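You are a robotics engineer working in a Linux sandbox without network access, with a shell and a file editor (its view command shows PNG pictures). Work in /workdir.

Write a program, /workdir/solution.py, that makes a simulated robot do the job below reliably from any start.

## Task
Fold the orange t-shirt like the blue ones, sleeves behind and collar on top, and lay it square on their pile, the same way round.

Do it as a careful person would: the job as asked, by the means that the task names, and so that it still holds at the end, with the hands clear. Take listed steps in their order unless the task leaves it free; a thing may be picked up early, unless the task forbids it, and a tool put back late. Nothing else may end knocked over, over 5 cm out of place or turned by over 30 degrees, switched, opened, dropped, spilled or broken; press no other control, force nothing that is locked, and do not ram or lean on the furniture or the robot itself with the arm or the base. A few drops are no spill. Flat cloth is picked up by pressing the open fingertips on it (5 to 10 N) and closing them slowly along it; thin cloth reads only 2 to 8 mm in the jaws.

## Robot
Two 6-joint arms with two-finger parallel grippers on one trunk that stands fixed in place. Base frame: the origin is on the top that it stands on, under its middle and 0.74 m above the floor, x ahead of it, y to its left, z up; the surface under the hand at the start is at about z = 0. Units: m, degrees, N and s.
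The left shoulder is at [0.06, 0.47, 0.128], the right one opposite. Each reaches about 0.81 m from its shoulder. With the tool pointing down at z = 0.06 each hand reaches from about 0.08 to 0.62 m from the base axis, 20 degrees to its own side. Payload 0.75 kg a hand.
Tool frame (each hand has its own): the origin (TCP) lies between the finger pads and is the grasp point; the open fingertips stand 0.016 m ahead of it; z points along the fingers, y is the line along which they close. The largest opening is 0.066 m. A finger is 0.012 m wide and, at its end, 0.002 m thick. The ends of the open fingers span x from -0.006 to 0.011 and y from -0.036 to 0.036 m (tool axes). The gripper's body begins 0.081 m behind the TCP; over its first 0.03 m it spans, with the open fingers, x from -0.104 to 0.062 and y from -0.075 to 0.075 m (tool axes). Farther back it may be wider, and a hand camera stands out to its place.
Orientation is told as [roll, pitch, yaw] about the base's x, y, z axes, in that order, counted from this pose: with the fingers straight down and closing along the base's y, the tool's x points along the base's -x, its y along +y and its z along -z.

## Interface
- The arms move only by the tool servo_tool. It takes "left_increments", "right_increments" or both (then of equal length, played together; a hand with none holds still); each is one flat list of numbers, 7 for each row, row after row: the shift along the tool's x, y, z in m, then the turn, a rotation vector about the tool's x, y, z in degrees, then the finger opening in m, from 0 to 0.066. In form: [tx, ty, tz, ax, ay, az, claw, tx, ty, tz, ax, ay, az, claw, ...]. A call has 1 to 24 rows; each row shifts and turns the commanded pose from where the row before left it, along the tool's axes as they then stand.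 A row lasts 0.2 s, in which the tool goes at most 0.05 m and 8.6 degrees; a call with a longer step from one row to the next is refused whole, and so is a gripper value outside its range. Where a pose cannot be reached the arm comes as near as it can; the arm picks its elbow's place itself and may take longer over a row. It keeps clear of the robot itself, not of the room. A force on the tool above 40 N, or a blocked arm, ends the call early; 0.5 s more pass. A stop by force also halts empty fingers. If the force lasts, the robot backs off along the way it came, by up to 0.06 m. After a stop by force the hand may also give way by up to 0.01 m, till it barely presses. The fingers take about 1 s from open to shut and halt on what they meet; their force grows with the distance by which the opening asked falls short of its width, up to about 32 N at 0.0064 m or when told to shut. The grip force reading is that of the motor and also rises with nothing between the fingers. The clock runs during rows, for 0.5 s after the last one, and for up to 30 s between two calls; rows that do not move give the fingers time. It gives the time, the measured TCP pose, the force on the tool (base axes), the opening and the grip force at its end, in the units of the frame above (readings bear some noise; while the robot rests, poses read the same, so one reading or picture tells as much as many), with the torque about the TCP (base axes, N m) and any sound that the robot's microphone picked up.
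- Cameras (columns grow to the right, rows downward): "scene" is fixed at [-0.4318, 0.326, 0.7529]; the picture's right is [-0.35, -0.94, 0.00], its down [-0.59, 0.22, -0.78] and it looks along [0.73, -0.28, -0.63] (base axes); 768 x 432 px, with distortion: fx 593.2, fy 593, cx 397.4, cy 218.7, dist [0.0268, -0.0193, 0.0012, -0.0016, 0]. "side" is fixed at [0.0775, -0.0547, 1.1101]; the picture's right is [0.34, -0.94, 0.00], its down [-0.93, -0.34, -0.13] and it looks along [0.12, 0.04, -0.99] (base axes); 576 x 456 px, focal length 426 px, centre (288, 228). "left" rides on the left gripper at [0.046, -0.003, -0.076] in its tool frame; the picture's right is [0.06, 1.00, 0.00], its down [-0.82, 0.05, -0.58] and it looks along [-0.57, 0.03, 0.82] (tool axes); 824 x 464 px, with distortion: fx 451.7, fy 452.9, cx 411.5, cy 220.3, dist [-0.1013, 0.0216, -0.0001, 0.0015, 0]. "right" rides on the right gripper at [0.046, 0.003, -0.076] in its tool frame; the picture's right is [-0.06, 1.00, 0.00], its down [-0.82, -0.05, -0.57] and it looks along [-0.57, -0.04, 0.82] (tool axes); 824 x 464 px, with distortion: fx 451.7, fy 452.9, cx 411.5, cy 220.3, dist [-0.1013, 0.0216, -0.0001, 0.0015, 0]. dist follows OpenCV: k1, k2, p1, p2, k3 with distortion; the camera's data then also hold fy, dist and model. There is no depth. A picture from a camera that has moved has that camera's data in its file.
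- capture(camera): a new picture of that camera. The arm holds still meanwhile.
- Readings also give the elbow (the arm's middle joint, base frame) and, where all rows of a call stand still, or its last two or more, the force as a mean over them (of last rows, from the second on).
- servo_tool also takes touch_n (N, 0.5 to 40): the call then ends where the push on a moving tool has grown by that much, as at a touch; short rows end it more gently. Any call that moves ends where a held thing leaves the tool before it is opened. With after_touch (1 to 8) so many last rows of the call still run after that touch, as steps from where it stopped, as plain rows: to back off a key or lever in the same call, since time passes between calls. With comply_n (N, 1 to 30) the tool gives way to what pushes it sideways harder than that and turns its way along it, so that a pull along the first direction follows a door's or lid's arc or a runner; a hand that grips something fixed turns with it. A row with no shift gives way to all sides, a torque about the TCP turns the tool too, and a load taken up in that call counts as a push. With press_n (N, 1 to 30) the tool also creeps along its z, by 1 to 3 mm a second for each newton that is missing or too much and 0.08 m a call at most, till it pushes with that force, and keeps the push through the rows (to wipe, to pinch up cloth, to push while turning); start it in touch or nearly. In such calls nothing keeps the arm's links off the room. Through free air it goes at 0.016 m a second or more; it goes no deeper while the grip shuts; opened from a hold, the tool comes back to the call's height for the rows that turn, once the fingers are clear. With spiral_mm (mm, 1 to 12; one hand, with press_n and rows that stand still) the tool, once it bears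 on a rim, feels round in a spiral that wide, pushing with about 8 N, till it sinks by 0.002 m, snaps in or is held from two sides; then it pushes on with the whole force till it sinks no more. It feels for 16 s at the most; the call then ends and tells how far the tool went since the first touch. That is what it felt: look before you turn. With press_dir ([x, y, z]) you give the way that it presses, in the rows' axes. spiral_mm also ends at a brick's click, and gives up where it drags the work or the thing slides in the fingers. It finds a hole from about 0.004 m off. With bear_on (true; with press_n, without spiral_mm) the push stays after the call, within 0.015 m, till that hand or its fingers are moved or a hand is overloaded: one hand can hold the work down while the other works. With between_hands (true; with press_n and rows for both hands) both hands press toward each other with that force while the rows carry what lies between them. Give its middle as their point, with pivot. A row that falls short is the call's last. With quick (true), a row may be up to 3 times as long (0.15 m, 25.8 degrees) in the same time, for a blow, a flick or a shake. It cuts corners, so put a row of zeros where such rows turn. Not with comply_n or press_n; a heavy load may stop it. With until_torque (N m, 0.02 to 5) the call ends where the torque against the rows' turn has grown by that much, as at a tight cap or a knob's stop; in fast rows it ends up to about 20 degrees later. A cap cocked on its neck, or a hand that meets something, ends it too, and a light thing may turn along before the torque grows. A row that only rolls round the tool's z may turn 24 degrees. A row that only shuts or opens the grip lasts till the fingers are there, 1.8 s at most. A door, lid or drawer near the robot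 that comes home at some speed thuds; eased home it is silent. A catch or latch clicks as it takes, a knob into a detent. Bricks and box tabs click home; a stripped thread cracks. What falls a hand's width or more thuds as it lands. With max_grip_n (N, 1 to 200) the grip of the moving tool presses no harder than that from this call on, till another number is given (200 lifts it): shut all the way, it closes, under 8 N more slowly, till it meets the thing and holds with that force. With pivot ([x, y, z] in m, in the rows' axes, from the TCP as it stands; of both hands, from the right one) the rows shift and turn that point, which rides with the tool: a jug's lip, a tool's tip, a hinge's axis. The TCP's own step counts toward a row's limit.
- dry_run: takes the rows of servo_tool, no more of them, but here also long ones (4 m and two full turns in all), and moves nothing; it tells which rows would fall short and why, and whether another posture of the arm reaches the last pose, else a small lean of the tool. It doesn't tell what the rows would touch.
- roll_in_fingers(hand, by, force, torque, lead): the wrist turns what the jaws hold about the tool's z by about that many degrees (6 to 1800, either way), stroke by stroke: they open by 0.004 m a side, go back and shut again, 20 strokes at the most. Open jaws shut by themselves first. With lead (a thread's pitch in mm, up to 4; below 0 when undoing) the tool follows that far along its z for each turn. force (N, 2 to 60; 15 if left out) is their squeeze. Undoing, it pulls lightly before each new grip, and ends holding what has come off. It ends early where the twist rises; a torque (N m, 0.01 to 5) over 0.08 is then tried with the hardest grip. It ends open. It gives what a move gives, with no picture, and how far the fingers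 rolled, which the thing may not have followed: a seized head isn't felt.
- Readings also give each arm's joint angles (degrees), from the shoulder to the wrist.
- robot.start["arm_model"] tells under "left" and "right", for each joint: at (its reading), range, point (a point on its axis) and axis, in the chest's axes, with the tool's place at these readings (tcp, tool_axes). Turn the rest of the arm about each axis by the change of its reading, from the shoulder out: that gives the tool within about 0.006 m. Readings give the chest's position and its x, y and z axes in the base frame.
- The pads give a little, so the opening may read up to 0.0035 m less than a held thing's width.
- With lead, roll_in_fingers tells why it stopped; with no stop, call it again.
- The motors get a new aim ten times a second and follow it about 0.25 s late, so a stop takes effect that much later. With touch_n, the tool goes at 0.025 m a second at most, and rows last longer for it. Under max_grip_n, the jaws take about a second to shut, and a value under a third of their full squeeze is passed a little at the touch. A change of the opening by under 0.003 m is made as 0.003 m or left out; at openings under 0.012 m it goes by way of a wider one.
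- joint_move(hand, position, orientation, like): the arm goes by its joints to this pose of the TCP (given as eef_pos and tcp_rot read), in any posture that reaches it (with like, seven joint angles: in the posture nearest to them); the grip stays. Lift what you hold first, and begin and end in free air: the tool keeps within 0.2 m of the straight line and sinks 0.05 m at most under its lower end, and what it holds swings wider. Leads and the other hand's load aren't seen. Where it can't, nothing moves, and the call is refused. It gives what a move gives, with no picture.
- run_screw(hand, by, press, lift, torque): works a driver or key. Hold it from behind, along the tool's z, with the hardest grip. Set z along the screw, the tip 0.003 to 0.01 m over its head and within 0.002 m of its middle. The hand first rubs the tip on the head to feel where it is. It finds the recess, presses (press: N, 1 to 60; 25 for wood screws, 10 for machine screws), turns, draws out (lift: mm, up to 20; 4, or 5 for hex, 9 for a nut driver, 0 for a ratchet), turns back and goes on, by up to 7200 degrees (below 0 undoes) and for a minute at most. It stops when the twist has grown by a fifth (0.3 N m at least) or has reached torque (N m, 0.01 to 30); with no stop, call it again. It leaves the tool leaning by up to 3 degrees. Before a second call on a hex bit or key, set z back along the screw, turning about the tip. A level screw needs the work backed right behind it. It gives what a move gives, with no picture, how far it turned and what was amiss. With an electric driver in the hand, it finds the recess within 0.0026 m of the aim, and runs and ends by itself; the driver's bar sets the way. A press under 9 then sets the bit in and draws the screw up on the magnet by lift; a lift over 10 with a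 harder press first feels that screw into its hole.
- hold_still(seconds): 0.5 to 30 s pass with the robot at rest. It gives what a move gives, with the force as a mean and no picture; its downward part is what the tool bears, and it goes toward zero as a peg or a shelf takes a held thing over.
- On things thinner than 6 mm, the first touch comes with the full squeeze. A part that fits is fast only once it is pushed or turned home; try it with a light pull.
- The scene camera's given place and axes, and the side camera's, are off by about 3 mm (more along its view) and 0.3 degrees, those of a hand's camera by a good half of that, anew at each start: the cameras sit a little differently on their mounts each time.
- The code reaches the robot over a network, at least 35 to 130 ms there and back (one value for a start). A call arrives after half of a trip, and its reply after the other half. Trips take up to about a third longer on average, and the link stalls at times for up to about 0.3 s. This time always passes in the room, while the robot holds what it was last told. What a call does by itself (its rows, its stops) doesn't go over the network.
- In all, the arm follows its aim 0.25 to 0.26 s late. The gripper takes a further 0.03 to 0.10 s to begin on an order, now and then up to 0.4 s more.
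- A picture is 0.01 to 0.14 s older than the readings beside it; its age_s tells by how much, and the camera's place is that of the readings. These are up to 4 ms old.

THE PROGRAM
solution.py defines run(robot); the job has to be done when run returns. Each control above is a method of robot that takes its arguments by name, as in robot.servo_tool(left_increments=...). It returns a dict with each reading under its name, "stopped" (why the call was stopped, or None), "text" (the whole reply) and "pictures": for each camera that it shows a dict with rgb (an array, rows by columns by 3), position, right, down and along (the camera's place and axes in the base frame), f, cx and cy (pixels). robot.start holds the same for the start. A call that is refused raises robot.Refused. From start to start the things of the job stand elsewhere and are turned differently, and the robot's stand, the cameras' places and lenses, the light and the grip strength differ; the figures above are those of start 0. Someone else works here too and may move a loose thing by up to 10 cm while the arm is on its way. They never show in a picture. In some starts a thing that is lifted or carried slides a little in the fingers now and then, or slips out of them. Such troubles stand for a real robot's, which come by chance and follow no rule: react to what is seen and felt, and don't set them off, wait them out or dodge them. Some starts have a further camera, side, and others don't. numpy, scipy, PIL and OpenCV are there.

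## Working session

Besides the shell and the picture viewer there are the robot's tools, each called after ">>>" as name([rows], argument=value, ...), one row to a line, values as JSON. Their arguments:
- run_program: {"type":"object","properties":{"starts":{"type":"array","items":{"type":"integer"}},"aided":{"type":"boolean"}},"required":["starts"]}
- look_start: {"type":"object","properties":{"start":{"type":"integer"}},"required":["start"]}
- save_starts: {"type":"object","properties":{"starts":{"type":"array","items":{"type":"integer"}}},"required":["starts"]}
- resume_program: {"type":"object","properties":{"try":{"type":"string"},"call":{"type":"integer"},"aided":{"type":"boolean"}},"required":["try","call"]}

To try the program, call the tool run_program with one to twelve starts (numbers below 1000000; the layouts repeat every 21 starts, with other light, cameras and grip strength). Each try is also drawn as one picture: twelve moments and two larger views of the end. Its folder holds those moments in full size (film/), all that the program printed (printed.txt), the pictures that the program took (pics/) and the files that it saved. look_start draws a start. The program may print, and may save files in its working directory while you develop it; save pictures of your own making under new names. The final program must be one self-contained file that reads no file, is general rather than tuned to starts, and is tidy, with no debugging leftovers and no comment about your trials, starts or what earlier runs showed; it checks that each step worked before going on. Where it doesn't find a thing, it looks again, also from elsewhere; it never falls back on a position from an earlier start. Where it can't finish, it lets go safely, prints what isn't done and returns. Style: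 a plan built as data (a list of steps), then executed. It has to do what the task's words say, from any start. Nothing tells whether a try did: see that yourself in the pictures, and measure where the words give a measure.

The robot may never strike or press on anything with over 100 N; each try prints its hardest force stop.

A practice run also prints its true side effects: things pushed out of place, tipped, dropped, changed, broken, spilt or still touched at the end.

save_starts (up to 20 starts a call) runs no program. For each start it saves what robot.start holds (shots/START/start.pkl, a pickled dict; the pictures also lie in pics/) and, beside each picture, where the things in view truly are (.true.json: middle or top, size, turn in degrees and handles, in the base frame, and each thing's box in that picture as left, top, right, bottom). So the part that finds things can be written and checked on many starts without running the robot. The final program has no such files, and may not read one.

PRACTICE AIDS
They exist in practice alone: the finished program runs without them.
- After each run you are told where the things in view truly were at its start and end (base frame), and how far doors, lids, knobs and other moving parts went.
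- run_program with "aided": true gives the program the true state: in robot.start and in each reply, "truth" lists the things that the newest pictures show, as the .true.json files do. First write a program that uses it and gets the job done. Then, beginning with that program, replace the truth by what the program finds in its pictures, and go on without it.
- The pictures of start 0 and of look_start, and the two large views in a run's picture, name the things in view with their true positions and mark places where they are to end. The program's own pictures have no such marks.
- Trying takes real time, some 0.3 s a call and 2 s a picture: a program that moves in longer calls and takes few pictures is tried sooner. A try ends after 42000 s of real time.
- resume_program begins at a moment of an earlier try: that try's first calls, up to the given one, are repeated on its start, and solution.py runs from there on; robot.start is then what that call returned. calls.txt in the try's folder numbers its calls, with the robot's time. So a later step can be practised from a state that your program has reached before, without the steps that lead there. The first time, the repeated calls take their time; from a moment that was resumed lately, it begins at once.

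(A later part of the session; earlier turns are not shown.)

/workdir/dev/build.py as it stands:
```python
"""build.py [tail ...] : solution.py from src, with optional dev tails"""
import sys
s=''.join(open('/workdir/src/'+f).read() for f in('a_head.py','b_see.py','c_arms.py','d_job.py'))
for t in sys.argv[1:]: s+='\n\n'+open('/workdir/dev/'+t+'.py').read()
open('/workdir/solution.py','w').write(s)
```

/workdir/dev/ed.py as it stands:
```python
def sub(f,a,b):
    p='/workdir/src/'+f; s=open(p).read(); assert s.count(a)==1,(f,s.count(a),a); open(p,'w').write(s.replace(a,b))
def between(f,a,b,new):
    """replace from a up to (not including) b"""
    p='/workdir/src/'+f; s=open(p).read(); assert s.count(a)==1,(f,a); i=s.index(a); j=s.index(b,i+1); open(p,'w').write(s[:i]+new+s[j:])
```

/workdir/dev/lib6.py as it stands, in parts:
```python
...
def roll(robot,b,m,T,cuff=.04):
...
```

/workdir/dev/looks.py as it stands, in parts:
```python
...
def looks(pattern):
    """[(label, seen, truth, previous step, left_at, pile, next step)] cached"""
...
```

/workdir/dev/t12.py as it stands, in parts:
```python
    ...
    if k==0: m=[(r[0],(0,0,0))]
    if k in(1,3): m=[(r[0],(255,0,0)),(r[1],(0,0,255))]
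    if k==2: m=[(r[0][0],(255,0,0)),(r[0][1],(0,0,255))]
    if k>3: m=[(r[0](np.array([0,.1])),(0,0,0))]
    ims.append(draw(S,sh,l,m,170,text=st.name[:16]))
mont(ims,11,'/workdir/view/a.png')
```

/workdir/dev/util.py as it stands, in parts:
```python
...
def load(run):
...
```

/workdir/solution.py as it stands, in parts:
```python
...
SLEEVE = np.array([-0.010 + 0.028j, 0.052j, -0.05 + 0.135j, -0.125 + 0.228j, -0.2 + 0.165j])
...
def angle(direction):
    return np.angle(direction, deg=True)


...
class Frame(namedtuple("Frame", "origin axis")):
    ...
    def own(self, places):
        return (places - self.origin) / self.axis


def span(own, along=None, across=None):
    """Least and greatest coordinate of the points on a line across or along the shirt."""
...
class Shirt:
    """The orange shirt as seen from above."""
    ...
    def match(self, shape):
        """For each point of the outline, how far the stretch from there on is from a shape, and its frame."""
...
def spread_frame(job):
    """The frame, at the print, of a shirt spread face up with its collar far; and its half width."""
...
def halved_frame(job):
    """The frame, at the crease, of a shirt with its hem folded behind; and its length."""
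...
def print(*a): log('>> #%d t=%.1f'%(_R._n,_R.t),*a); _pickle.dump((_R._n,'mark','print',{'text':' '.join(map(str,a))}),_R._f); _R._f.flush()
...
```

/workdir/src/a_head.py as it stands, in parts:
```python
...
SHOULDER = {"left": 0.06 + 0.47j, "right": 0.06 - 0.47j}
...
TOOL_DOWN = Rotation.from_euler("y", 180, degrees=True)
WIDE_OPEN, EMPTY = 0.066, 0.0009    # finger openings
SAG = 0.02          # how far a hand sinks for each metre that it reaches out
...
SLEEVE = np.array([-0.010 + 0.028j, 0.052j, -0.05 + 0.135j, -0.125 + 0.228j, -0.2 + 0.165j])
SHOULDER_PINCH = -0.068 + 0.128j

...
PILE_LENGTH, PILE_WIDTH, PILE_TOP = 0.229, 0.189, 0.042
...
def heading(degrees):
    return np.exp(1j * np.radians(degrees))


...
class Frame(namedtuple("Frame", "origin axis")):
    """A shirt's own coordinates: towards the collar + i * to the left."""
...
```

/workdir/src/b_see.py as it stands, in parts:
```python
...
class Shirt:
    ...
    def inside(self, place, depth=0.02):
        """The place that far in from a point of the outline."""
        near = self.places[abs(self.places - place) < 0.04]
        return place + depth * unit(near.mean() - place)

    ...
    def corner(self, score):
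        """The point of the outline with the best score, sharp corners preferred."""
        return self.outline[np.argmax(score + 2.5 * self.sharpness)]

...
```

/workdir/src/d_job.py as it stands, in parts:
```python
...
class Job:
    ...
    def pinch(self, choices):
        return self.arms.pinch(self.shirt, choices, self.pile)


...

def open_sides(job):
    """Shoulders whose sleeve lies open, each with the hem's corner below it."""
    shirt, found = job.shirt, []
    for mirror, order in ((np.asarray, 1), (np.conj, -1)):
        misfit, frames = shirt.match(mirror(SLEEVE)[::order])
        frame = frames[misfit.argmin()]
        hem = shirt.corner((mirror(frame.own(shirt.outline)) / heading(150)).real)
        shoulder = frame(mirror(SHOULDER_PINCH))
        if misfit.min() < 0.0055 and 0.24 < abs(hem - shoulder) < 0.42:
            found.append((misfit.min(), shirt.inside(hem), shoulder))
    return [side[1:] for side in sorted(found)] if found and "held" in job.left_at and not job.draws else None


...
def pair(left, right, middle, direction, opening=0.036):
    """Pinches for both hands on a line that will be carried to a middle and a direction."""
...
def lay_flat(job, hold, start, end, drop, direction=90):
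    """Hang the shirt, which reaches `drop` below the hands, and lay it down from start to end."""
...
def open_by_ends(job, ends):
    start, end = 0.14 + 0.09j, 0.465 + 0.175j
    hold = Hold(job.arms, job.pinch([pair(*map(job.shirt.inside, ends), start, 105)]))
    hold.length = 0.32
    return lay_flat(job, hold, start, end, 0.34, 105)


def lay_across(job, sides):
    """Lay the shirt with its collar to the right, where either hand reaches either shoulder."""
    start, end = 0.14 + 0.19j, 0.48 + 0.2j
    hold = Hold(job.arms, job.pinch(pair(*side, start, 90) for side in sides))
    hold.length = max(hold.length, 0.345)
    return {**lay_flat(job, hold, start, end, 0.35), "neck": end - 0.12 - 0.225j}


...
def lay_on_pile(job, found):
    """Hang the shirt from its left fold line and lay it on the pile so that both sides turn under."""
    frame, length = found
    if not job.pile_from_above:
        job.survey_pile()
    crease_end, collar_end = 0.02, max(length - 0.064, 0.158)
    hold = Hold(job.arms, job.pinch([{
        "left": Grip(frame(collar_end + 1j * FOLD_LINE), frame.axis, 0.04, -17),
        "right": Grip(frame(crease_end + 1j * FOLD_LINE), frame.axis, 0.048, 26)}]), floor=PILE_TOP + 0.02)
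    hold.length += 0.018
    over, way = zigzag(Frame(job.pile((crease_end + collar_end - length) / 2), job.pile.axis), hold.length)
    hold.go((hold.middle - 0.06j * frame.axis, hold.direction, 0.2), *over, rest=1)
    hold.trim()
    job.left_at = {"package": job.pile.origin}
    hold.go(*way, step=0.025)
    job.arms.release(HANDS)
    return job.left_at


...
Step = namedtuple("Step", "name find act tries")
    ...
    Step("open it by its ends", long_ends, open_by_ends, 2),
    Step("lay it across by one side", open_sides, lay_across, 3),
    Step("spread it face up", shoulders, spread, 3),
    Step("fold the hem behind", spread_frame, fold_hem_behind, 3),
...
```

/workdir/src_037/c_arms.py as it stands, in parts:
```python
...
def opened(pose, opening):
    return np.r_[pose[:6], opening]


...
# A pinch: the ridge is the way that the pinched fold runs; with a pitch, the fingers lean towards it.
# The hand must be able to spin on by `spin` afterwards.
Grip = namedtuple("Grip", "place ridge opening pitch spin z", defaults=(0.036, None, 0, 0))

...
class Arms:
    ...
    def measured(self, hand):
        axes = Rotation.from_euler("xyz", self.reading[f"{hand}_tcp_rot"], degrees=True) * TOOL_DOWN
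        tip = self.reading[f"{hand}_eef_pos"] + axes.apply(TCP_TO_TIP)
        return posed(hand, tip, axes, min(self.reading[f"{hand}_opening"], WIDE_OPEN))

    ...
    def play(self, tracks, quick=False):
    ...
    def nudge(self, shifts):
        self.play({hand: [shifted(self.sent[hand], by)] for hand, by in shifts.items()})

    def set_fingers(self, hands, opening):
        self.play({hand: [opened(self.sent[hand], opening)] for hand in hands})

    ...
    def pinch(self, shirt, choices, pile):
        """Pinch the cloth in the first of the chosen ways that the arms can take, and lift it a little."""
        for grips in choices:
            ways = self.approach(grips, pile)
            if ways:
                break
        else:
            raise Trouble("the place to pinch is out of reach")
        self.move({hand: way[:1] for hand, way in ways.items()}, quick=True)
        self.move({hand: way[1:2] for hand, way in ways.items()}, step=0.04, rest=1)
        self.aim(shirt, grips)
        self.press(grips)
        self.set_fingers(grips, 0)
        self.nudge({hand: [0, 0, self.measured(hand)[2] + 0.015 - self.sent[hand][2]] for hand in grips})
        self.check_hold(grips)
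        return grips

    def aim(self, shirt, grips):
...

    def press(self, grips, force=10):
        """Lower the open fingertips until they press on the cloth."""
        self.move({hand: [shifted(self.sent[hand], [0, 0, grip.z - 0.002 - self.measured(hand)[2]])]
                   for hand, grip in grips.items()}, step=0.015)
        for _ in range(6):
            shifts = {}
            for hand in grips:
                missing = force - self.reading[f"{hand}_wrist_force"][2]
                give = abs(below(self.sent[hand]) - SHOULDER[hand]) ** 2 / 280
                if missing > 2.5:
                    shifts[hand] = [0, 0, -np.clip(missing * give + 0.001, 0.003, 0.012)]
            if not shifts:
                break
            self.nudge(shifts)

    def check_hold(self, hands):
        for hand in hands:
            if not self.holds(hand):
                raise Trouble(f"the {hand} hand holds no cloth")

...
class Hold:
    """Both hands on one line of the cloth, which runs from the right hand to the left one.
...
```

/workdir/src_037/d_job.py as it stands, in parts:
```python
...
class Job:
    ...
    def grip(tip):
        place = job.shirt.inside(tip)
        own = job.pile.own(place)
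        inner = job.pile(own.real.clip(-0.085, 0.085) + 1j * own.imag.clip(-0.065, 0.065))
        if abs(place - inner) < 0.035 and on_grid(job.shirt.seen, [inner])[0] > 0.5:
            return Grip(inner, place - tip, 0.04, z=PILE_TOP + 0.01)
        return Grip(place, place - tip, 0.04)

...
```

View /workdir/view/a.png

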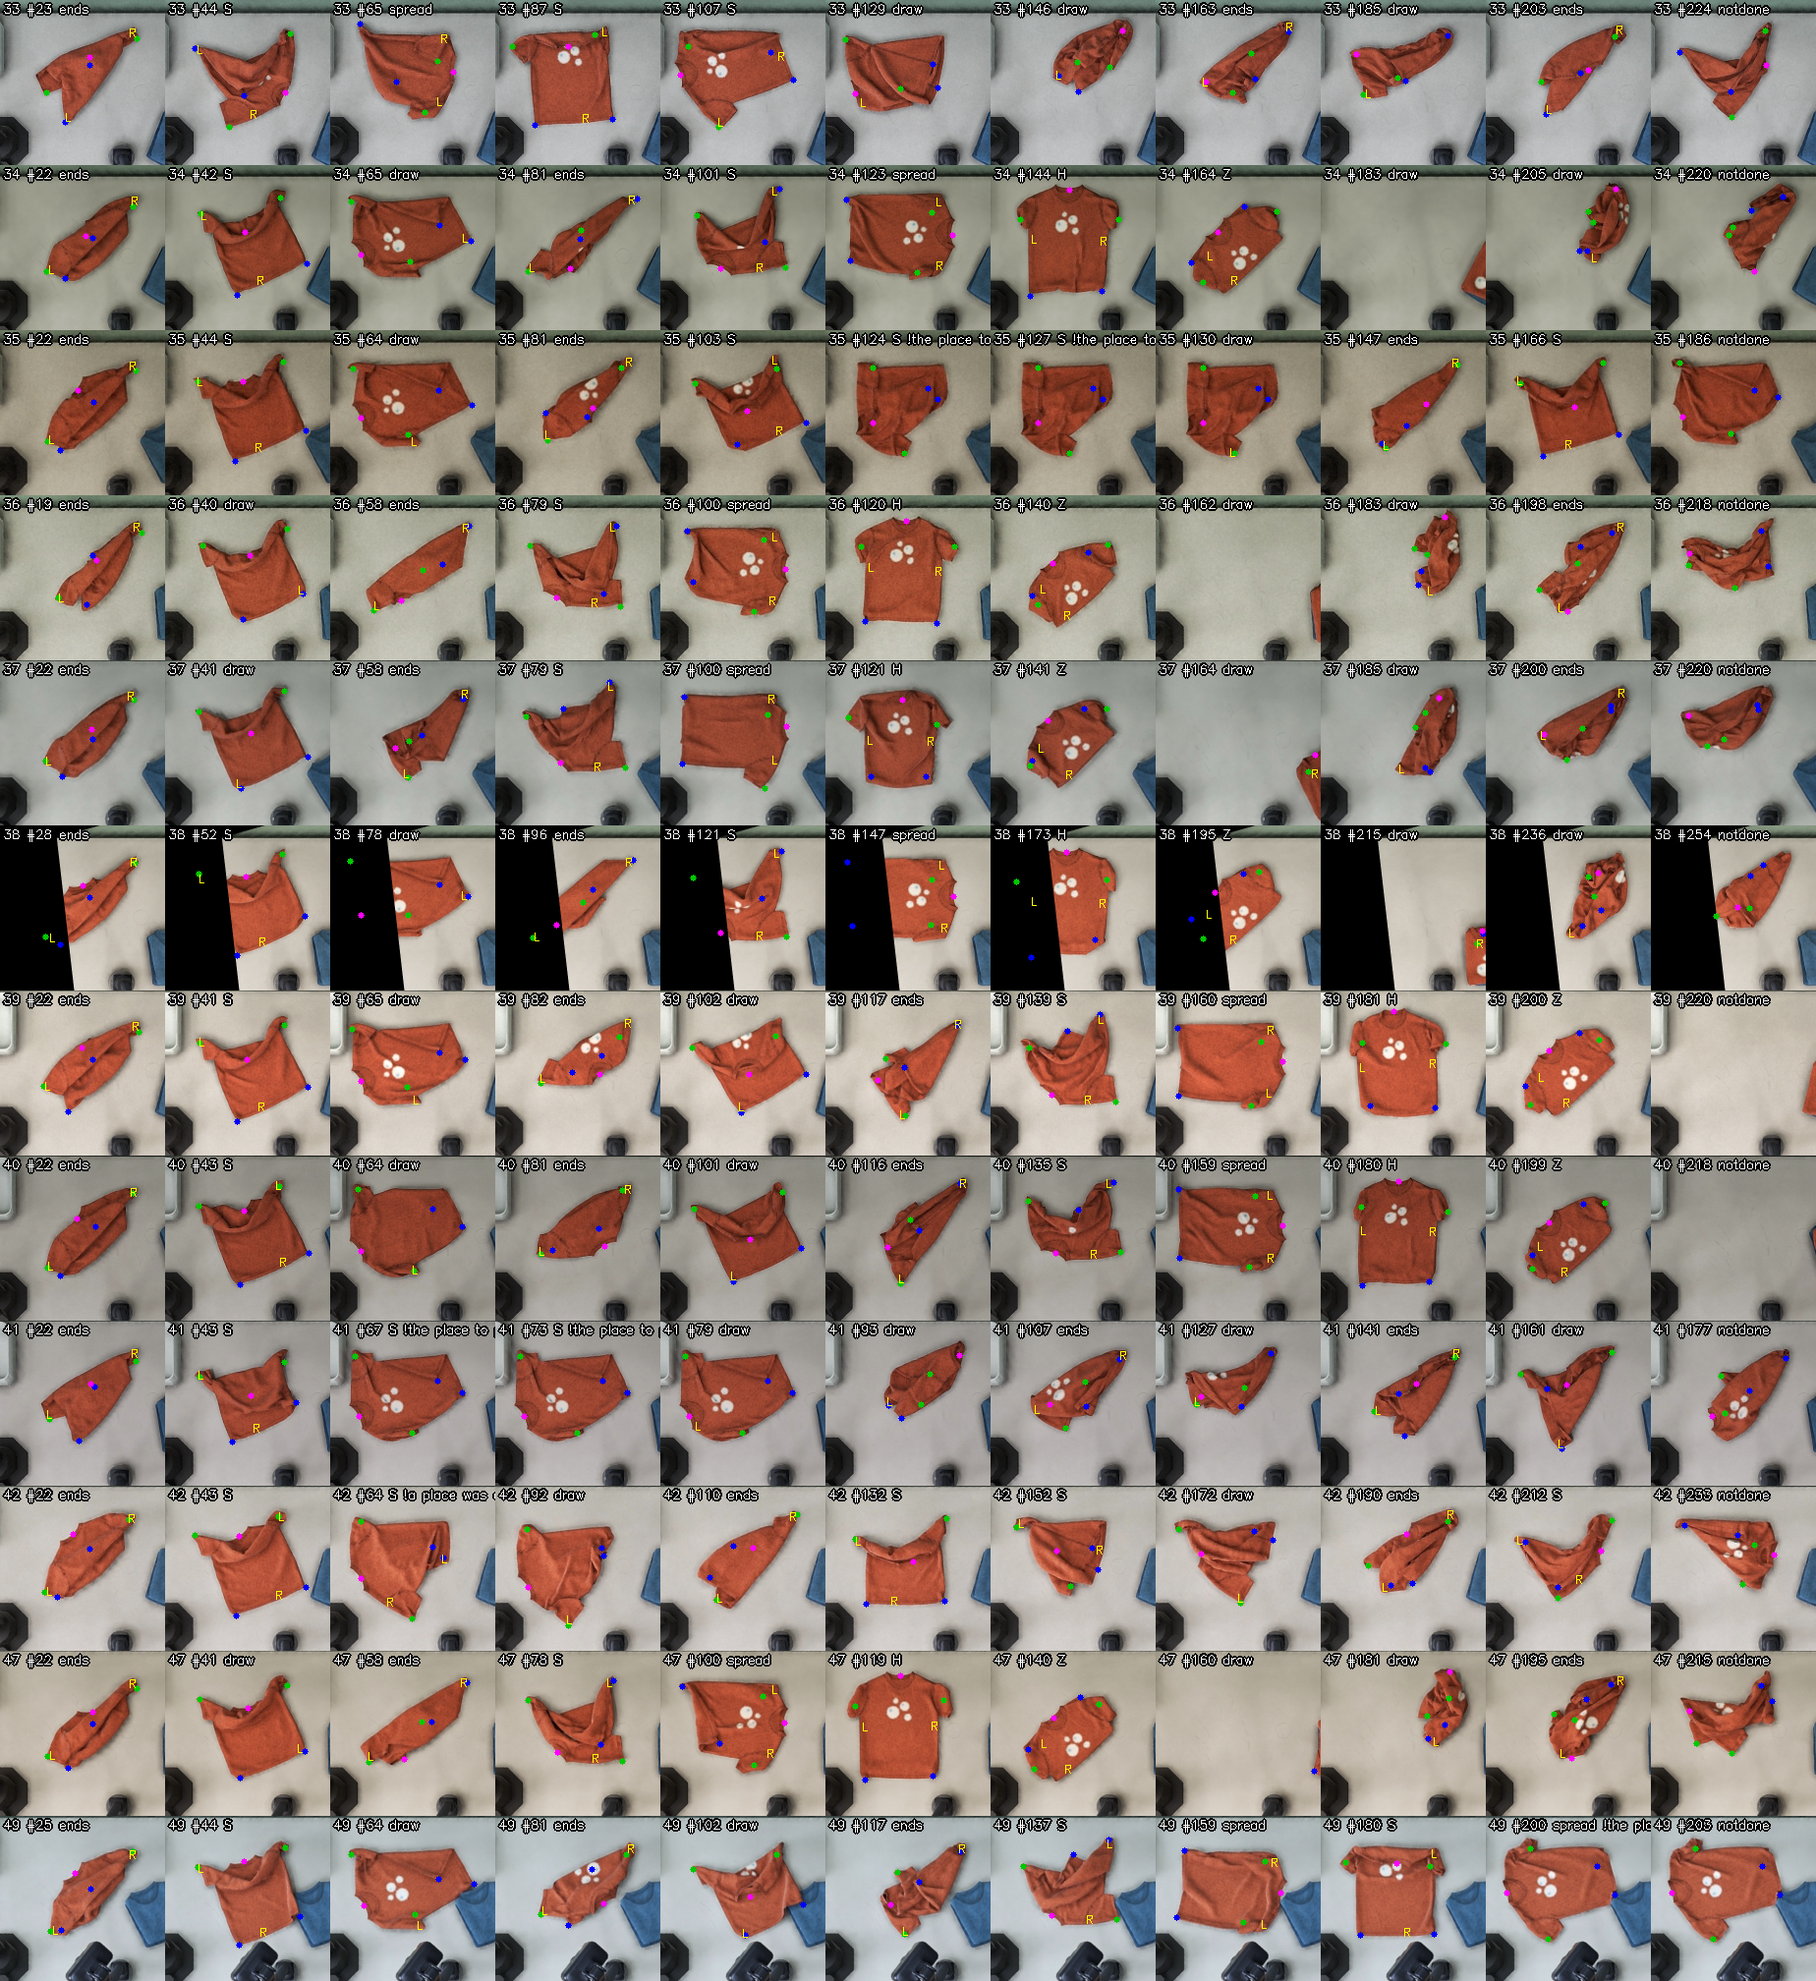

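```bash
cd /workdir; python3 dev/build.py; cat > dev/t13.py <<'E'
from looks import *
import solution as S
mm=lambda z:'(%4d %4d)'%(round(1000*z.real),round(1000*z.imag))
HEM=np.array([.1+.149j,.149j,-.149j,.1-.149j])
for l in looks('038*')+looks('037*'):
    if not l['prev'].startswith(('open','lay it ac','spread','!')): continue
    t=l['truth']; sh=S.Shirt(l['seen']/100.)
    C=np.array([c[0]+1j*c[1] for c in t['own_corners']])
    m,f=sh.match(HEM); F=f[m.argmin()]; ok=max(abs(C[:2]-F(.149j)).min(),abs(C[:2]-F(-.149j)).min())<.04
    s='%-8s %-6s hem %.1f %s'%(l['label'],l['prev'][:6],1000*m.min(),'TRUE ' if ok else 'false')
    if m.min()<.012: s+=' %s ax %4d slv %s'%(mm(F.origin),S.angle(F.axis),' '.join(mm(F.own(c)) for c in sorted(C[2:],key=lambda c:F.own(c).imag)))
    for mirror, order in ((np.asarray, 1), (np.conj, -1)):
        m,f=sh.match(mirror(S.SLEEVE)[::order]); i=m.argmin(); F=f[i]
        if m[i]<.0065:
            n=abs(np.diff(S.SLEEVE)); a,b=n[:-1].sum(),n[-1]
            m2,_=sh.match(mirror(np.array([-a*1j,0,-b]))[::order])
            d=abs(C-F(mirror(S.SLEEVE[3]))); k=d.argmin()
            s+='  | slv %.1f corner %.1f %s'%(1000*m[i],1000*np.roll(m2,3-i)[:7].min(),('HEM' if k<2 else 'SLV') if d[k]<.06 else '-')
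    print(s)
E
cd dev; python3 t13.py
```

```text
33#44    open i hem 16.5 false  | slv 2.8 corner 4.2 SLV
33#65    lay it hem 15.4 false  | slv 5.8 corner 7.7 -
33#87    spread hem 4.6 TRUE  ( 139  166) ax    4 slv ( 348 -108) ( 322  224)  | slv 4.3 corner 1.9 HEM  | slv 5.3 corner 1.6 HEM
33#107   lay it hem 17.7 false  | slv 3.6 corner 4.4 SLV  | slv 4.9 corner 8.0 HEM
33#129   lay it hem 11.1 false ( 323  373) ax  -74 slv ( 173  -99) (  15  150)  | slv 3.9 corner 4.9 -  | slv 4.5 corner 2.1 -
33#185   open i hem 25.3 false
33#224   open i hem 19.6 false  | slv 4.7 corner 2.8 SLV
34#42    open i hem 5.9 TRUE  ( 177   56) ax   25 slv ( 278 -169) ( 357  146)  | slv 4.8 corner 3.2 HEM  | slv 5.1 corner 3.0 HEM
34#65    lay it hem 18.4 false  | slv 5.9 corner 3.0 HEM  | slv 6.3 corner 10.9 HEM
34#101   open i hem 15.9 false  | slv 3.3 corner 3.7 SLV
34#123   lay it hem 8.9 TRUE  ( 368  381) ax  -87 slv ( 260 -180) ( 328   56)
34#144   spread hem 5.9 TRUE  ( 126  176) ax    2 slv ( 280 -215) ( 295  177)  | slv 4.7 corner 1.9 HEM
35#44    open i hem 5.9 TRUE  ( 169   63) ax   23 slv ( 285 -186) ( 351  158)  | slv 5.3 corner 2.9 HEM  | slv 5.2 corner 3.0 HEM
35#64    lay it hem 21.0 false  | slv 6.2 corner 2.7 HEM
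35#103   open i hem 9.3 TRUE  ( 198   46) ax   23 slv ( 243 -136) ( 320  186)  | slv 4.5 corner 2.1 HEM
35#124   lay it hem 13.2 false  | slv 4.5 corner 4.5 SLV
35#127   !lay i hem 13.2 false  | slv 4.6 corner 4.6 SLV
35#130   !lay i hem 13.2 false  | slv 4.6 corner 4.6 SLV
35#166   open i hem 5.3 TRUE  ( 173  104) ax   15 slv ( 290 -177) ( 302  164)  | slv 4.8 corner 2.0 HEM  | slv 4.2 corner 1.7 HEM
35#186   lay it hem 18.9 false
36#40    open i hem 8.3 TRUE  ( 179   50) ax   24 slv ( 265 -185) ( 343  153)  | slv 6.1 corner 4.8 HEM
36#79    open i hem 14.9 false  | slv 3.6 corner 4.6 SLV
36#100   lay it hem 16.2 false
36#120   spread hem 3.8 TRUE  ( 130  176) ax   -1 slv ( 299 -207) ( 291  167)  | slv 5.7 corner 3.2 HEM  | slv 5.7 corner 2.2 HEM
36#218   open i hem 17.4 false
37#41    open i hem 6.0 TRUE  ( 177   55) ax   25 slv ( 277 -188) ( 348  156)  | slv 5.5 corner 3.4 HEM  | slv 5.7 corner 4.4 HEM
37#79    open i hem 17.7 false  | slv 3.0 corner 4.3 SLV
37#100   lay it hem 8.1 TRUE  ( 353  388) ax  -90 slv ( 326 -229) ( 336   64)  | slv 5.7 corner 2.5 HEM  | slv 3.5 corner 6.3 SLV
37#121   spread hem 17.1 false  | slv 6.2 corner 6.3 HEM
37#220   open i hem 15.2 false  | slv 6.4 corner 8.3 -
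38#52    open i hem 9.2 TRUE  ( 178   50) ax   27 slv ( 284 -188) ( 366  145)  | slv 5.6 corner 3.0 HEM  | slv 5.0 corner 3.3 HEM
38#78    lay it hem 17.5 false
38#121   open i hem 15.1 false  | slv 2.8 corner 4.8 SLV
38#147   lay it hem 8.5 false ( 330  375) ax  -80 slv ( 295 -148) ( 329   28)  | slv 5.3 corner 2.8 HEM  | slv 4.6 corner 5.9 HEM
38#173   spread hem 9.6 false ( 125  171) ax    6 slv ( 270 -187) ( 304  172)  | slv 4.8 corner 4.0 HEM
39#41    open i hem 6.0 TRUE  ( 174   50) ax   25 slv ( 265 -181) ( 350  155)  | slv 5.5 corner 3.2 HEM  | slv 5.2 corner 3.6 HEM
39#65    lay it hem 15.5 false
39#102   open i hem 6.2 TRUE  ( 217   31) ax   30 slv ( 195 -125) ( 323  185)  | slv 5.9 corner 4.5 HEM  | slv 6.4 corner 4.2 HEM
39#139   open i hem 16.7 false  | slv 2.4 corner 4.6 SLV
39#160   lay it hem 5.6 TRUE  ( 349  384) ax  -88 slv ( 279 -186) ( 325   65)  | slv 4.9 corner 2.4 HEM  | slv 4.9 corner 3.2 HEM
39#181   spread hem 10.3 false ( 141  171) ax   -2 slv ( 285 -176) ( 276  156)
40#43    open i hem 6.8 TRUE  ( 171   53) ax   23 slv ( 296 -161) ( 353  167)  | slv 4.9 corner 3.3 HEM  | slv 5.5 corner 2.9 HEM
40#64    lay it hem 17.7 false
40#101   open i hem 6.1 TRUE  ( 187   56) ax   24 slv ( 241 -185) ( 331  164)  | slv 5.8 corner 3.1 HEM  | slv 5.6 corner 3.4 HEM
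40#135   open i hem 16.8 false  | slv 3.6 corner 4.4 SLV
40#159   lay it hem 7.8 TRUE  ( 355  386) ax  -87 slv ( 270 -183) ( 307   97)  | slv 5.6 corner 3.6 HEM
40#180   spread hem 6.1 TRUE  ( 124  178) ax    1 slv ( 277 -215) ( 306  132)  | slv 4.4 corner 2.9 HEM  | slv 6.4 corner 3.1 HEM
41#43    open i hem 9.3 TRUE  ( 211   79) ax   27 slv ( 193 -181) ( 296  144)  | slv 4.3 corner 3.2 HEM
41#67    lay it hem 16.8 false  | slv 5.4 corner 6.1 SLV
41#73    !lay i hem 16.8 false  | slv 5.5 corner 6.1 SLV
41#79    !lay i hem 16.8 false  | slv 5.5 corner 6.1 SLV
41#127   open i hem 11.7 false ( 365   71) ax   54 slv (  44   36) ( 162  200)
41#161   open i hem 25.7 false
42#43    open i hem 6.0 TRUE  ( 166   65) ax   21 slv ( 305 -159) ( 356  182)  | slv 5.3 corner 3.1 HEM  | slv 5.5 corner 3.1 HEM
42#64    lay it hem 18.7 false  | slv 2.7 corner 5.2 SLV  | slv 5.6 corner 2.7 -
42#92    !!!!!l hem 17.1 false  | slv 6.2 corner 8.6 SLV  | slv 6.2 corner 5.3 -
42#132   open i hem 5.1 TRUE  ( 158  160) ax    1 slv ( 337 -172) ( 265  196)  | slv 5.2 corner 3.5 HEM  | slv 4.9 corner 2.1 HEM
42#152   lay it hem 20.1 false  | slv 3.5 corner 4.7 -  | slv 5.1 corner 2.6 -
42#172   lay it hem 22.6 false  | slv 2.5 corner 7.3 SLV
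42#212   open i hem 12.0 false  | slv 5.6 corner 3.1 SLV  | slv 3.4 corner 5.8 SLV
42#233   lay it hem 22.9 false  | slv 5.1 corner 8.6 -
47#41    open i hem 6.6 TRUE  ( 171   59) ax   22 slv ( 274 -182) ( 354  161)  | slv 6.4 corner 4.8 HEM  | slv 6.4 corner 5.0 HEM
47#78    open i hem 18.1 false  | slv 3.1 corner 5.5 SLV
47#100   lay it hem 16.5 false
47#119   spread hem 5.8 TRUE  ( 125  186) ax    0 slv ( 306 -183) ( 288  172)  | slv 5.6 corner 2.1 HEM  | slv 6.0 corner 2.5 HEM
47#215   open i hem 22.8 false
49#44    open i hem 12.9 TRUE   | slv 5.7 corner 3.7 HEM  | slv 5.4 corner 4.0 HEM
49#64    lay it hem 16.9 false  | slv 5.8 corner 3.0 HEM
49#102   open i hem 9.8 TRUE  ( 215   23) ax   35 slv ( 209 -154) ( 352  151)
49#137   open i hem 16.3 false  | slv 2.9 corner 4.9 SLV
49#159   lay it hem 7.0 TRUE  ( 353  374) ax  -94 slv ( 254 -128) ( 320  124)  | slv 3.6 corner 2.1 HEM
49#180   spread hem 4.1 TRUE  ( 154  182) ax    0 slv ( 275 -140) ( 295  196)  | slv 4.5 corner 2.7 HEM  | slv 5.7 corner 2.5 HEM
49#200   lay it hem 18.4 false  | slv 5.5 corner 6.6 SLV
49#203   !sprea hem 18.3 false  | slv 5.4 corner 6.6 SLVTraceback (most recent call last):
  File "/workdir/dev/t13.py", line 7, in <module>
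    t=l['truth']; sh=S.Shirt(l['seen']/100.)
                     ~~~~~~~^^^^^^^^^^^^^^^^
  File "/workdir/solution.py", line 245, in __init__
    self.places = GRID[self.mask]
                  ~~~~^^^^^^^^^^^
IndexError: boolean index did not match indexed array along axis 0; size of axis is 345 but size of corresponding boolean axis is 370
```

```bash
cd /workdir; for s in 34 36 37 38 39 40 47; do echo == $s; awk '/lay it on the pile/{f=1} f&&/press|shift/{print} f&&/hold/{exit}' runs/038_start$s/log.txt | cut -c1-150; done; cat > dev/t14.py <<'E'
from looks import *
import solution as S
from types import SimpleNamespace as NS
mm=lambda z:'(%4d %4d)'%(round(1000*z.real),round(1000*z.imag))
for l in looks(sys.argv[1]):
    if not l['prev'].startswith(('spread','fold')): continue
    t=l['truth']; sh=S.Shirt(l['seen']/100.); job=NS(shirt=sh,left_at=l['left_at'])
    r=S.spread_frame(job) or S.halved_frame(job)
    if not r: print(l['label'],'none'); continue
    F=r[0]; own=F.own(sh.places)
    print(l['label'],l['prev'][:6],round(r[1],3),'print',mm(F.own(sh.print)),'ends',(1000*np.array([S.span(own,across=a) for a in(.125,.095,.055,0,-.055,-.095,-.125)])).round().astype(int).T.tolist(),t and [mm(F.own(c[0]+1j*c[1])) for c in t['own_corners'][:2]])
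E
cd dev; python3 t14.py '038*'
```

```text
== 34
    shift (-2-2j) agree 0.98
    shift (-6-2j) agree 0.98
    press #172 t=240.9 left [0.271 0.26  0.005] [  0. -17.  88.] err [ 6. -1. 10.] F [0.1, 1.7, 17.6] op 0.0392 1.7
    press #172 t=240.9 right [0.168 0.171 0.008] [ 22. -15. -33.] err [ 0.  2. 13.] F [-0.1, 10.8, 9.0] op 0.0482 0.1
== 36
    shift (-2+4j) agree 0.97
    shift (-4+4j) agree 0.87
    press #150 t=209.5 left [0.254 0.272 0.003] [ -1. -17.  87.] err [-0. -4.  8.] F [-2.6, 2.1, 20.5] op 0.0394 0.9
    press #150 t=209.5 right [0.15  0.189 0.01 ] [ 26. -20. -35.] err [ 2. -0. 16.] F [0.0, 9.5, 11.8] op 0.0475 0.4
== 37
    shift (-2-6j) agree 0.97
    shift (-2-4j) agree 0.97
    press #149 t=212.8 left [0.278 0.271 0.006] [ -1. -17.  88.] err [ 1.  0. 12.] F [-0.5, 3.5, 23.6] op 0.0395 2.1
    press #149 t=212.8 right [0.176 0.17  0.006] [ 22. -14. -31.] err [ 4.  0. 11.] F [0.4, 10.5, 8.7] op 0.0482 0.1
== 38
    shift -2j agree 0.97
    shift -2j agree 0.95
    press #203 t=273.3 left [0.279 0.264 0.005] [ -1. -17.  85.] err [ 3. -1. 10.] F [2.5, 0.8, 20.3] op 0.0384 0.3
    press #203 t=273.3 right [0.174 0.175 0.008] [ 26. -19. -34.] err [-5.  0. 13.] F [-1.0, -5.9, 8.1] op 0.0479 0.2
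== 39
    shift (-4-2j) agree 0.99
    shift (-2-4j) agree 0.98
    press #209 t=287.1 left [0.283 0.256 0.005] [ -0. -17.  86.] err [ 5. -2. 12.] F [-0.2, 2.2, 18.2] op 0.0396 0.0
    press #209 t=287.1 right [0.179 0.161 0.007] [ 21. -15. -33.] err [-1.  0. 12.] F [-0.3, 4.4, 8.2] op 0.0482 0.0
== 40
    shift (-4+0j) agree 0.98
    shift (-2-2j) agree 0.92
    press #207 t=290.9 left [0.267 0.261 0.007] [ -0. -17.  87.] err [ 2. -2. 12.] F [-4.6, 5.9, 24.0] op 0.0406 1.9
    press #207 t=290.9 right [0.166 0.173 0.01 ] [ 21. -16. -35.] err [-0. -1. 11.] F [0.3, 9.6, 8.1] op 0.0479 0.5
== 47
    shift (-2-2j) agree 0.98
    shift (-6-4j) agree 0.97
    press #149 t=207.6 left [0.261 0.262 0.005] [ -0. -17.  87.] err [ 4. -1. 11.] F [0.9, 2.2, 22.2] op 0.0392 1.4
    press #149 t=207.6 right [0.155 0.175 0.009] [ 26. -20. -34.] err [ 3.  0. 10.] F [0.2, 11.3, 8.6] op 0.0477 0.1
33#87 none
34#144 spread 0.156 print (   0    7) ends [[-279, -274, -269, -271, -270, -265, -262], [119, 132, 153, 143, 154, 131, 116]] ['(-291  147)', '(-264 -138)']
34#164 fold t 0.221 print (  59    8) ends [[3, 0, 0, 1, 0, 1, 2], [203, 208, 222, 213, 221, 213, 214]] ['( 190  168)', '( 202 -141)']
36#120 spread 0.153 print (  -1   12) ends [[-275, -271, -269, -273, -271, -268, -266], [104, 119, 139, 130, 145, 129, 113]] ['(-279  145)', '(-273 -140)']
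36#140 fold t 0.224 print (  65   11) ends [[4, 2, 0, -2, -1, 4, 9], [200, 209, 222, 220, 227, 208, 192]] ['( 170  147)', '( 154 -136)']
37#121 spread 0.137 print (   0    4) ends [[-232, -239, -248, -252, -245, -240, -234], [119, 123, 128, 135, 137, 126, 121]] ['(-210  114)', '(-205 -105)']
37#141 fold t 0.235 print (  77    2) ends [[5, 0, 1, 1, 0, 0, 3], [209, 217, 234, 235, 235, 213, 197]] ['( 162  158)', '( 157 -140)']
38#173 spread 0.154 print (   0   10) ends [[-283, -270, -265, -269, -268, -256, -236], [117, 132, 145, 139, 147, 130, 121]] ['(-284  141)', '(-208 -113)']
38#195 fold t 0.214 print (  58    5) ends [[5, 1, 0, 0, 0, 2, 3], [199, 205, 212, 212, 216, 206, 200]] ['( 193  161)', '( 185 -113)']
39#181 spread 0.156 print (   1    8) ends [[-239, -253, -259, -265, -267, -264, -264], [121, 142, 153, 156, 153, 133, 117]] ['(-217  117)', '(-239 -140)']
39#200 fold t 0.226 print (  72    6) ends [[3, 0, 0, -1, 1, 1, 2], [200, 212, 224, 220, 228, 206, 197]] ['( 179  166)', '( 187 -139)']
40#180 spread 0.155 print (   0    7) ends [[-274, -267, -270, -271, -270, -267, -266], [110, 125, 148, 135, 146, 127, 116]] ['(-281  137)', '(-261 -131)']
40#199 fold t 0.219 print (  64   13) ends [[4, 2, 0, -1, 0, 4, 7], [189, 203, 219, 211, 218, 205, 196]] ['( 155  144)', '( 168 -144)']
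47#119 spread 0.157 print (   0    2) ends [[-267, -265, -270, -270, -272, -270, -268], [115, 129, 148, 140, 154, 134, 118]] ['(-275  139)', '(-263 -132)']
47#140 fold t 0.221 print (  68    6) ends [[6, 1, 0, -1, 0, 3, 3], [203, 207, 220, 212, 222, 210, 204]] ['( 183  157)', '( 194 -137)']
49#180 none
```

```bash
cd /workdir; cat dev/e30.py; cat dev/zt.py; ls runs | tail -30; ls runs/035*; sed -n '136,146p' runs/038_start47/calls.txt | cut -c1-150
```

```text
def view_from(b,h,p,dist,t,spin=180):
    az=azim(h,p); R=Rot.from_euler('ZYZ',[np.degrees(az),-t,spin],degrees=True).as_matrix()@R0
    q=np.array(p)-R@([.046,0,-.076]+dist*unit([-.57,0,.82])); v=np.r_[q,angles(h,q,R),.066]; return v
def close(b,P,tag):
    h='right'; v=view_from(b,h,np.r_[P(0,0),.05],.3,5,0); b.move({h:[v]}); b.cap(h); b.r.mark('close '+tag); park(b,[h])
def side(robot,b,m,path,W=.095,a0=.025,w=.048):
    F,q=hem_frame(m,45); L=np.mean([span(q,b=x)[1] for x in(-.055,.055)]); a1=L-.052; log('L',L)
    pinch(b,{'left':(F(a1,W),F.u,.04,-12),'right':(F(a0,W),F.u,w,22)})
    H=Hold(b,F,.018); P=Frame(robot.pile['centre'],robot.pile['yaw']+90); T=shift(P,(a0+a1)/2-L/2); top=.042; edge=W+.15-.018
    def at(far,near,z,roll=(0,0),a=0,dz=0):
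        G=Frame(T(a,(far+near)/2),T.ang+np.degrees(np.arcsin((far-near)/(a1-a0))))
        return {'left':H.at(G,top+z+dz/2,T.u,roll)['left'],'right':H.at(G,top+z-dz/2,T.u,roll)['right']}
    H.go([H.at(shift(H.F,0,-.06),.2),at(.14,.14,edge+.09)],wait=1); H.trim()
    for k,ways in enumerate(path(at,edge)): H.go(ways,speed=.025); snap(b,'z%d'%k)
    letgo(b,SH,.025); park(b); look(b,'done'); close(b,P,'done'); return P
END=lambda at:[at(.06,.06,.065,(-35,-5)),at(.092,.092,.022,(-45,-10))]
PATHS={30:lambda at,e:[[at(.04,.04,e+.04),at(-.04,-.06,e,a=-.015),at(-.065,-.13,e-.05,a=-.015)],[at(-.06,-.11,e-.08,a=-.015),at(-.02,-.02,e-.11,a=-.01)],END(at)],
       31:lambda at,e:[[at(.04,.04,e+.05),at(-.05,-.05,e+.005),at(-.06,-.07,e-.05)],[at(-.06,-.07,e-.13),at(-.02,-.02,.06,(-15,0))],[at(.05,.05,.035,(-35,-5)),at(.092,.092,.022,(-45,-10))]],
       32:lambda at,e:[[at(.04,.04,e+.02),at(-.08,-.08,e-.03),at(-.17,-.17,e-.09)],[at(-.12,-.12,e-.065),at(-.04,-.04,e-.08)],END(at)]}
PATHS[33]=lambda at,e:[[at(.04,.04,e+.05,a=.03),at(-.05,-.05,e+.005,a=.03),at(-.06,-.07,e-.05,a=.03)],[at(-.06,-.07,e-.13,a=.025),at(-.02,-.02,.06,(-15,0),a=.015)],[at(.05,.05,.035,(-35,-5)),at(.092,.092,.022,(-45,-10))]]
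PATHS[34]=lambda at,e:[[at(.04,.04,e+.05,dz=.03),at(-.05,-.05,e+.005,dz=.03),at(-.06,-.07,e-.05,dz=.03)],[at(-.06,-.07,e-.13,dz=.02),at(-.02,-.02,.06,(-15,0))],[at(.05,.05,.035,(-35,-5)),at(.092,.092,.022,(-45,-10))]]
PATHS[35]=lambda at,e:[[at(.04,.04,e+.02,a=.03),at(-.08,-.08,e-.03,a=.03),at(-.165,-.165,e-.09,a=.03)],[at(-.115,-.115,e-.07,a=.025),at(-.04,-.04,e-.1,a=.015)],END(at)]
def run(robot):
    robot=Logged(robot); robot.pile={'centre':[.232,-.139,.03],'yaw':-62.}; b=Bot(robot); b.cmd={h:PARK[h].copy() for h in SH}
    m=look(b,'begin')
    side(robot,b,m,PATHS.get(RUN,PATHS[30]))
def _run(robot):
    job=Job(robot); arms=job.arms
    job.look(); job.survey_pile()
    t=robot.pile; job.pile=Frame(below(t['centre']),heading(t['yaw']+90)) if t else job.pile
    Arms.check_hold=lambda *a:None
    F=FOLD_PLACE; grips={"left": Grip(F(.175+.095j), F.axis, 0.04, -12),"right": Grip(F(.025+.095j), F.axis, 0.048, 22)}
    ways=arms.approach(grips,job.pile); arms.move({h:[opened(w[0],0)] for h,w in ways.items()},quick=True)
    hold=Hold(arms,grips); hold.length=.168
    over,way=zigzag(Frame(job.pile(-.015),job.pile.axis),hold.length)
    try:
        hold.go((hold.middle-.06j*F.axis,hold.direction,.2),*over,rest=1); hold.trim()
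        for w in (way[:1],way[1:3],way[3:5],way[5:]):
            log('  way',np.round(job.pile.own(w[-1][0]),3),np.round(w[-1][1:],3)); hold.go(*w,step=.035)
        arms.release(HANDS); arms.park()
    except Trouble as e: log('TROUBLE',e); _show(arms,'stop')
036_start17
036_start20
036_start3
036_start4
036_start5
036_start8
037_start21
037_start22
037_start23
037_start24
037_start25
037_start26
037_start27
037_start28
037_start29
037_start30
037_start31
037_start32
038_start33
038_start34
038_start35
038_start36
038_start37
038_start38
038_start39
038_start40
038_start41
038_start42
038_start47
038_start49
calls.txt
film
film.png
log.pkl
log.txt
pics
printed.txt
solution.py
136 194.9 s servo_tool
137 196.4 s servo_tool
138 199.0 s servo_tool
139 199.1 s capture
140 199.2 s capture
141 199.6 s dry_run
142 199.7 s dry_run
143 202.4 s servo_tool
144 204.1 s servo_tool
145 204.2 s capture
146 204.3 s capture
```

```bash
cd /workdir; cat > dev/t15.py <<'E'
import sys,glob,json; sys.path.insert(0,'/workdir')
import numpy as np, solution as S
rows={}
for d in glob.glob('/workdir/shots/*'):
    n=int(d.split('/')[-1])
    for f in glob.glob(d+'/pics/*.true.json'):
        j=json.load(open(f)); j=j if isinstance(j,list) else j.get('things',j)
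        for o in j:
            if isinstance(o,dict) and 'blue' in o['name'] and o['centre'][2]>.02: rows.setdefault(n%21,{})[n]=(o['centre'][0],o['centre'][1],o['yaw']+90)
for k in sorted(rows):
    v=np.array(list(rows[k].values())); out=[]
    for x,y,a in v[:3]:
        P=S.Frame(x+1j*y,S.heading(a)); b=np.arange(-.25,.1,.002)
        out.append('(%.3f %.3f %3d) lim %.3f/%.3f'%(x,y,a,b[np.argmax(abs(P(.07+1j*b)-S.SHOULDER['left'])<.8)],b[np.argmax(abs(P(-.09+1j*b)-S.SHOULDER['left'])<.8)]))
    print(k,*out)
E
python3 dev/t15.py; grep -c 'no longer' runs/03[78]*/log.txt | grep -v ':0'
```

```text
0 (0.259 -0.218 -17) lim -0.052/-0.140 (0.259 -0.218 -17) lim -0.052/-0.140 (0.259 -0.218 -17) lim -0.052/-0.140
1 (0.073 -0.228  15) lim -0.116/-0.078 (0.073 -0.228  15) lim -0.116/-0.078
2 (0.207 -0.188  -6) lim -0.108/-0.150 (0.207 -0.188  -6) lim -0.108/-0.150 (0.207 -0.188  -6) lim -0.108/-0.150
3 (0.233 -0.251 -14) lim -0.026/-0.100 (0.233 -0.251 -14) lim -0.026/-0.100
4 (0.099 -0.216 -17) lim -0.092/-0.140 (0.099 -0.216 -17) lim -0.092/-0.140
5 (0.240 -0.265   0) lim -0.024/-0.058 (0.240 -0.265   0) lim -0.024/-0.058 (0.240 -0.265   0) lim -0.024/-0.058
6 (0.156 -0.177  -7) lim -0.130/-0.164
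7 (0.240 -0.138  26) lim -0.172/-0.150 (0.240 -0.138  26) lim -0.172/-0.150 (0.240 -0.138  26) lim -0.172/-0.150
8 (0.199 -0.216  28) lim -0.118/-0.074
9 (0.192 -0.201 -18) lim -0.092/-0.164 (0.192 -0.201 -18) lim -0.092/-0.164
10 (0.252 -0.206   1) lim -0.080/-0.114 (0.252 -0.206   1) lim -0.080/-0.114
11 (0.254 -0.226 -25) lim -0.040/-0.154
12 (0.071 -0.226 -21) lim -0.082/-0.134
13 (0.179 -0.214 -27) lim -0.078/-0.174
14 (0.151 -0.202  27) lim -0.144/-0.094 (0.151 -0.202  27) lim -0.144/-0.094
15 (0.165 -0.236   4) lim -0.078/-0.086
16 (0.151 -0.214  31) lim -0.140/-0.078 (0.151 -0.214  31) lim -0.140/-0.078
17 (0.108 -0.205   8) lim -0.124/-0.112 (0.108 -0.205   8) lim -0.124/-0.112
18 (0.220 -0.255 -15) lim -0.026/-0.100 (0.220 -0.255 -15) lim -0.026/-0.100 (0.220 -0.255 -15) lim -0.026/-0.100
19 (0.266 -0.271  17) lim -0.028/-0.022
20 (0.222 -0.246   9) lim -0.058/-0.066
```

```bash
cd /workdir; cp -r src src_038; cat > /tmp/e.py <<'E'
import sys; sys.path.insert(0,'/workdir/dev')
from ed import *
sub('a_head.py','''SHOULDER_PINCH =''','''HEM = np.array([0.1 + 0.149j, 0.149j, -0.149j, 0.1 - 0.149j])    # from the hem's middle
SHOULDER_PINCH =''')
sub('a_head.py','''WIDE_OPEN, EMPTY = 0.066, 0.0009    # finger openings''','''WIDE_OPEN, FOUR_LAYERS, EMPTY = 0.066, 0.0039, 0.0009    # finger openings''')
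sub('c_arms.py','''# The hand must be able to spin on by `spin` afterwards.
Grip = namedtuple("Grip", "place ridge opening pitch spin z", defaults=(0.036, None, 0, 0))''','''# The fold should be `thickness` thick, and the hand must be able to spin on by `spin` afterwards.
Grip = namedtuple("Grip", "place ridge opening pitch thickness spin z", defaults=(0.036, None, EMPTY, 0, 0))''')
sub('c_arms.py','''        self.press(grips)
        self.set_fingers(grips, 0)
        self.nudge({hand: [0, 0, self.measured(hand)[2] + 0.015 - self.sent[hand][2]] for hand in grips})
        self.check_hold(grips)
        return grips
''','''        self.gather(grips)
        self.lift(grips, 0.015)
        self.check_hold(grips)
        return grips

    def gather(self, grips):
        """Close the fingers along the cloth; where too little comes up, again wider and harder."""
        for wider, force in ((0, 10), (0.008, 14), (0.014, 16)):
            if wider:
                self.lift(grips, 0.008)
                self.play({hand: [opened(self.sent[hand], grip.opening + wider)] for hand, grip in grips.items()})
            self.press(grips, force)
            self.set_fingers(grips, 0)
            grips = {hand: grip for hand, grip in grips.items() if self.reading[f"{hand}_opening"] < grip.thickness}
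            if not grips:
                return

    def lift(self, hands, by):
        self.nudge({hand: [0, 0, self.measured(hand)[2] + by - self.sent[hand][2]] for hand in hands})
''')
sub('c_arms.py','def press(self, grips, force=10):','def press(self, grips, force):')
sub('d_job.py','''frame.axis, 0.04, -17),''','''frame.axis, 0.04, -17, FOUR_LAYERS),''')
sub('d_job.py','''frame.axis, 0.048, 26)}]), floor=PILE_TOP + 0.02)''','''frame.axis, 0.048, 26, FOUR_LAYERS)}]),
        floor=PILE_TOP + 0.02)''')
sub('d_job.py','misfit.min() < 0.0055 and 0.24','misfit.min() < 0.0041 and 0.24')
sub('d_job.py','''def open_sides(job):''','''def open_hem(job):
    """The right corner of a hem that lies open towards the robot, and the tip of the sleeve beyond it."""
    shirt = job.shirt
    misfit, frames = shirt.match(HEM)
    frame = frames[misfit.argmin()]
    own = frame.own(shirt.outline)
    hem, sleeve = (shirt.corner((own / heading(way)).real) for way in (-135, -50))
    fits = misfit.min() < 0.0102 and abs(angle(frame.axis)) < 60 and 0.19 < abs(sleeve - hem) < 0.36
    return (shirt.inside(hem), shirt.inside(sleeve)) if fits else None


def open_sides(job):''')
sub('d_job.py','''def lay_across(job, sides):''','''def lay_by_sleeve(job, side):
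    """Lay the shirt with its collar to the right, where either hand reaches either shoulder."""
    start, end = 0.14 + 0.16j, 0.48 + 0.17j
    hold = Hold(job.arms, job.pinch([pair(*side, start, 90)]))
    hold.length = max(hold.length, 0.3)
    return {**lay_flat(job, hold, start, end, 0.35), "neck": end - 0.15 - 0.17j}


def lay_across(job, sides):''')
sub('d_job.py','''    Step("lay it across by one side", open_sides, lay_across, 3),
''','''    Step("lay it across by a shoulder", open_sides, lay_across, 2),
    Step("lay it across by a sleeve", open_hem, lay_by_sleeve, 2),
''')
sub('d_job.py','start, end = 0.14 + 0.09j, 0.465 + 0.175j','start, end = 0.14 + 0.12j, 0.465 + 0.195j')
E
python3 /tmp/e.py; python3 dev/build.py; sed -i 's/    if k in(1,3): m=/    if k in(1,3,4): m=/; s/if k>3: m=/if k>4: m=/; s/st.name\[:16\]/st.name[-14:]/' dev/t12.py; cd dev; python3 t12.py '038*' open lay\ it\ ac spread
```

```text
(no output)
```

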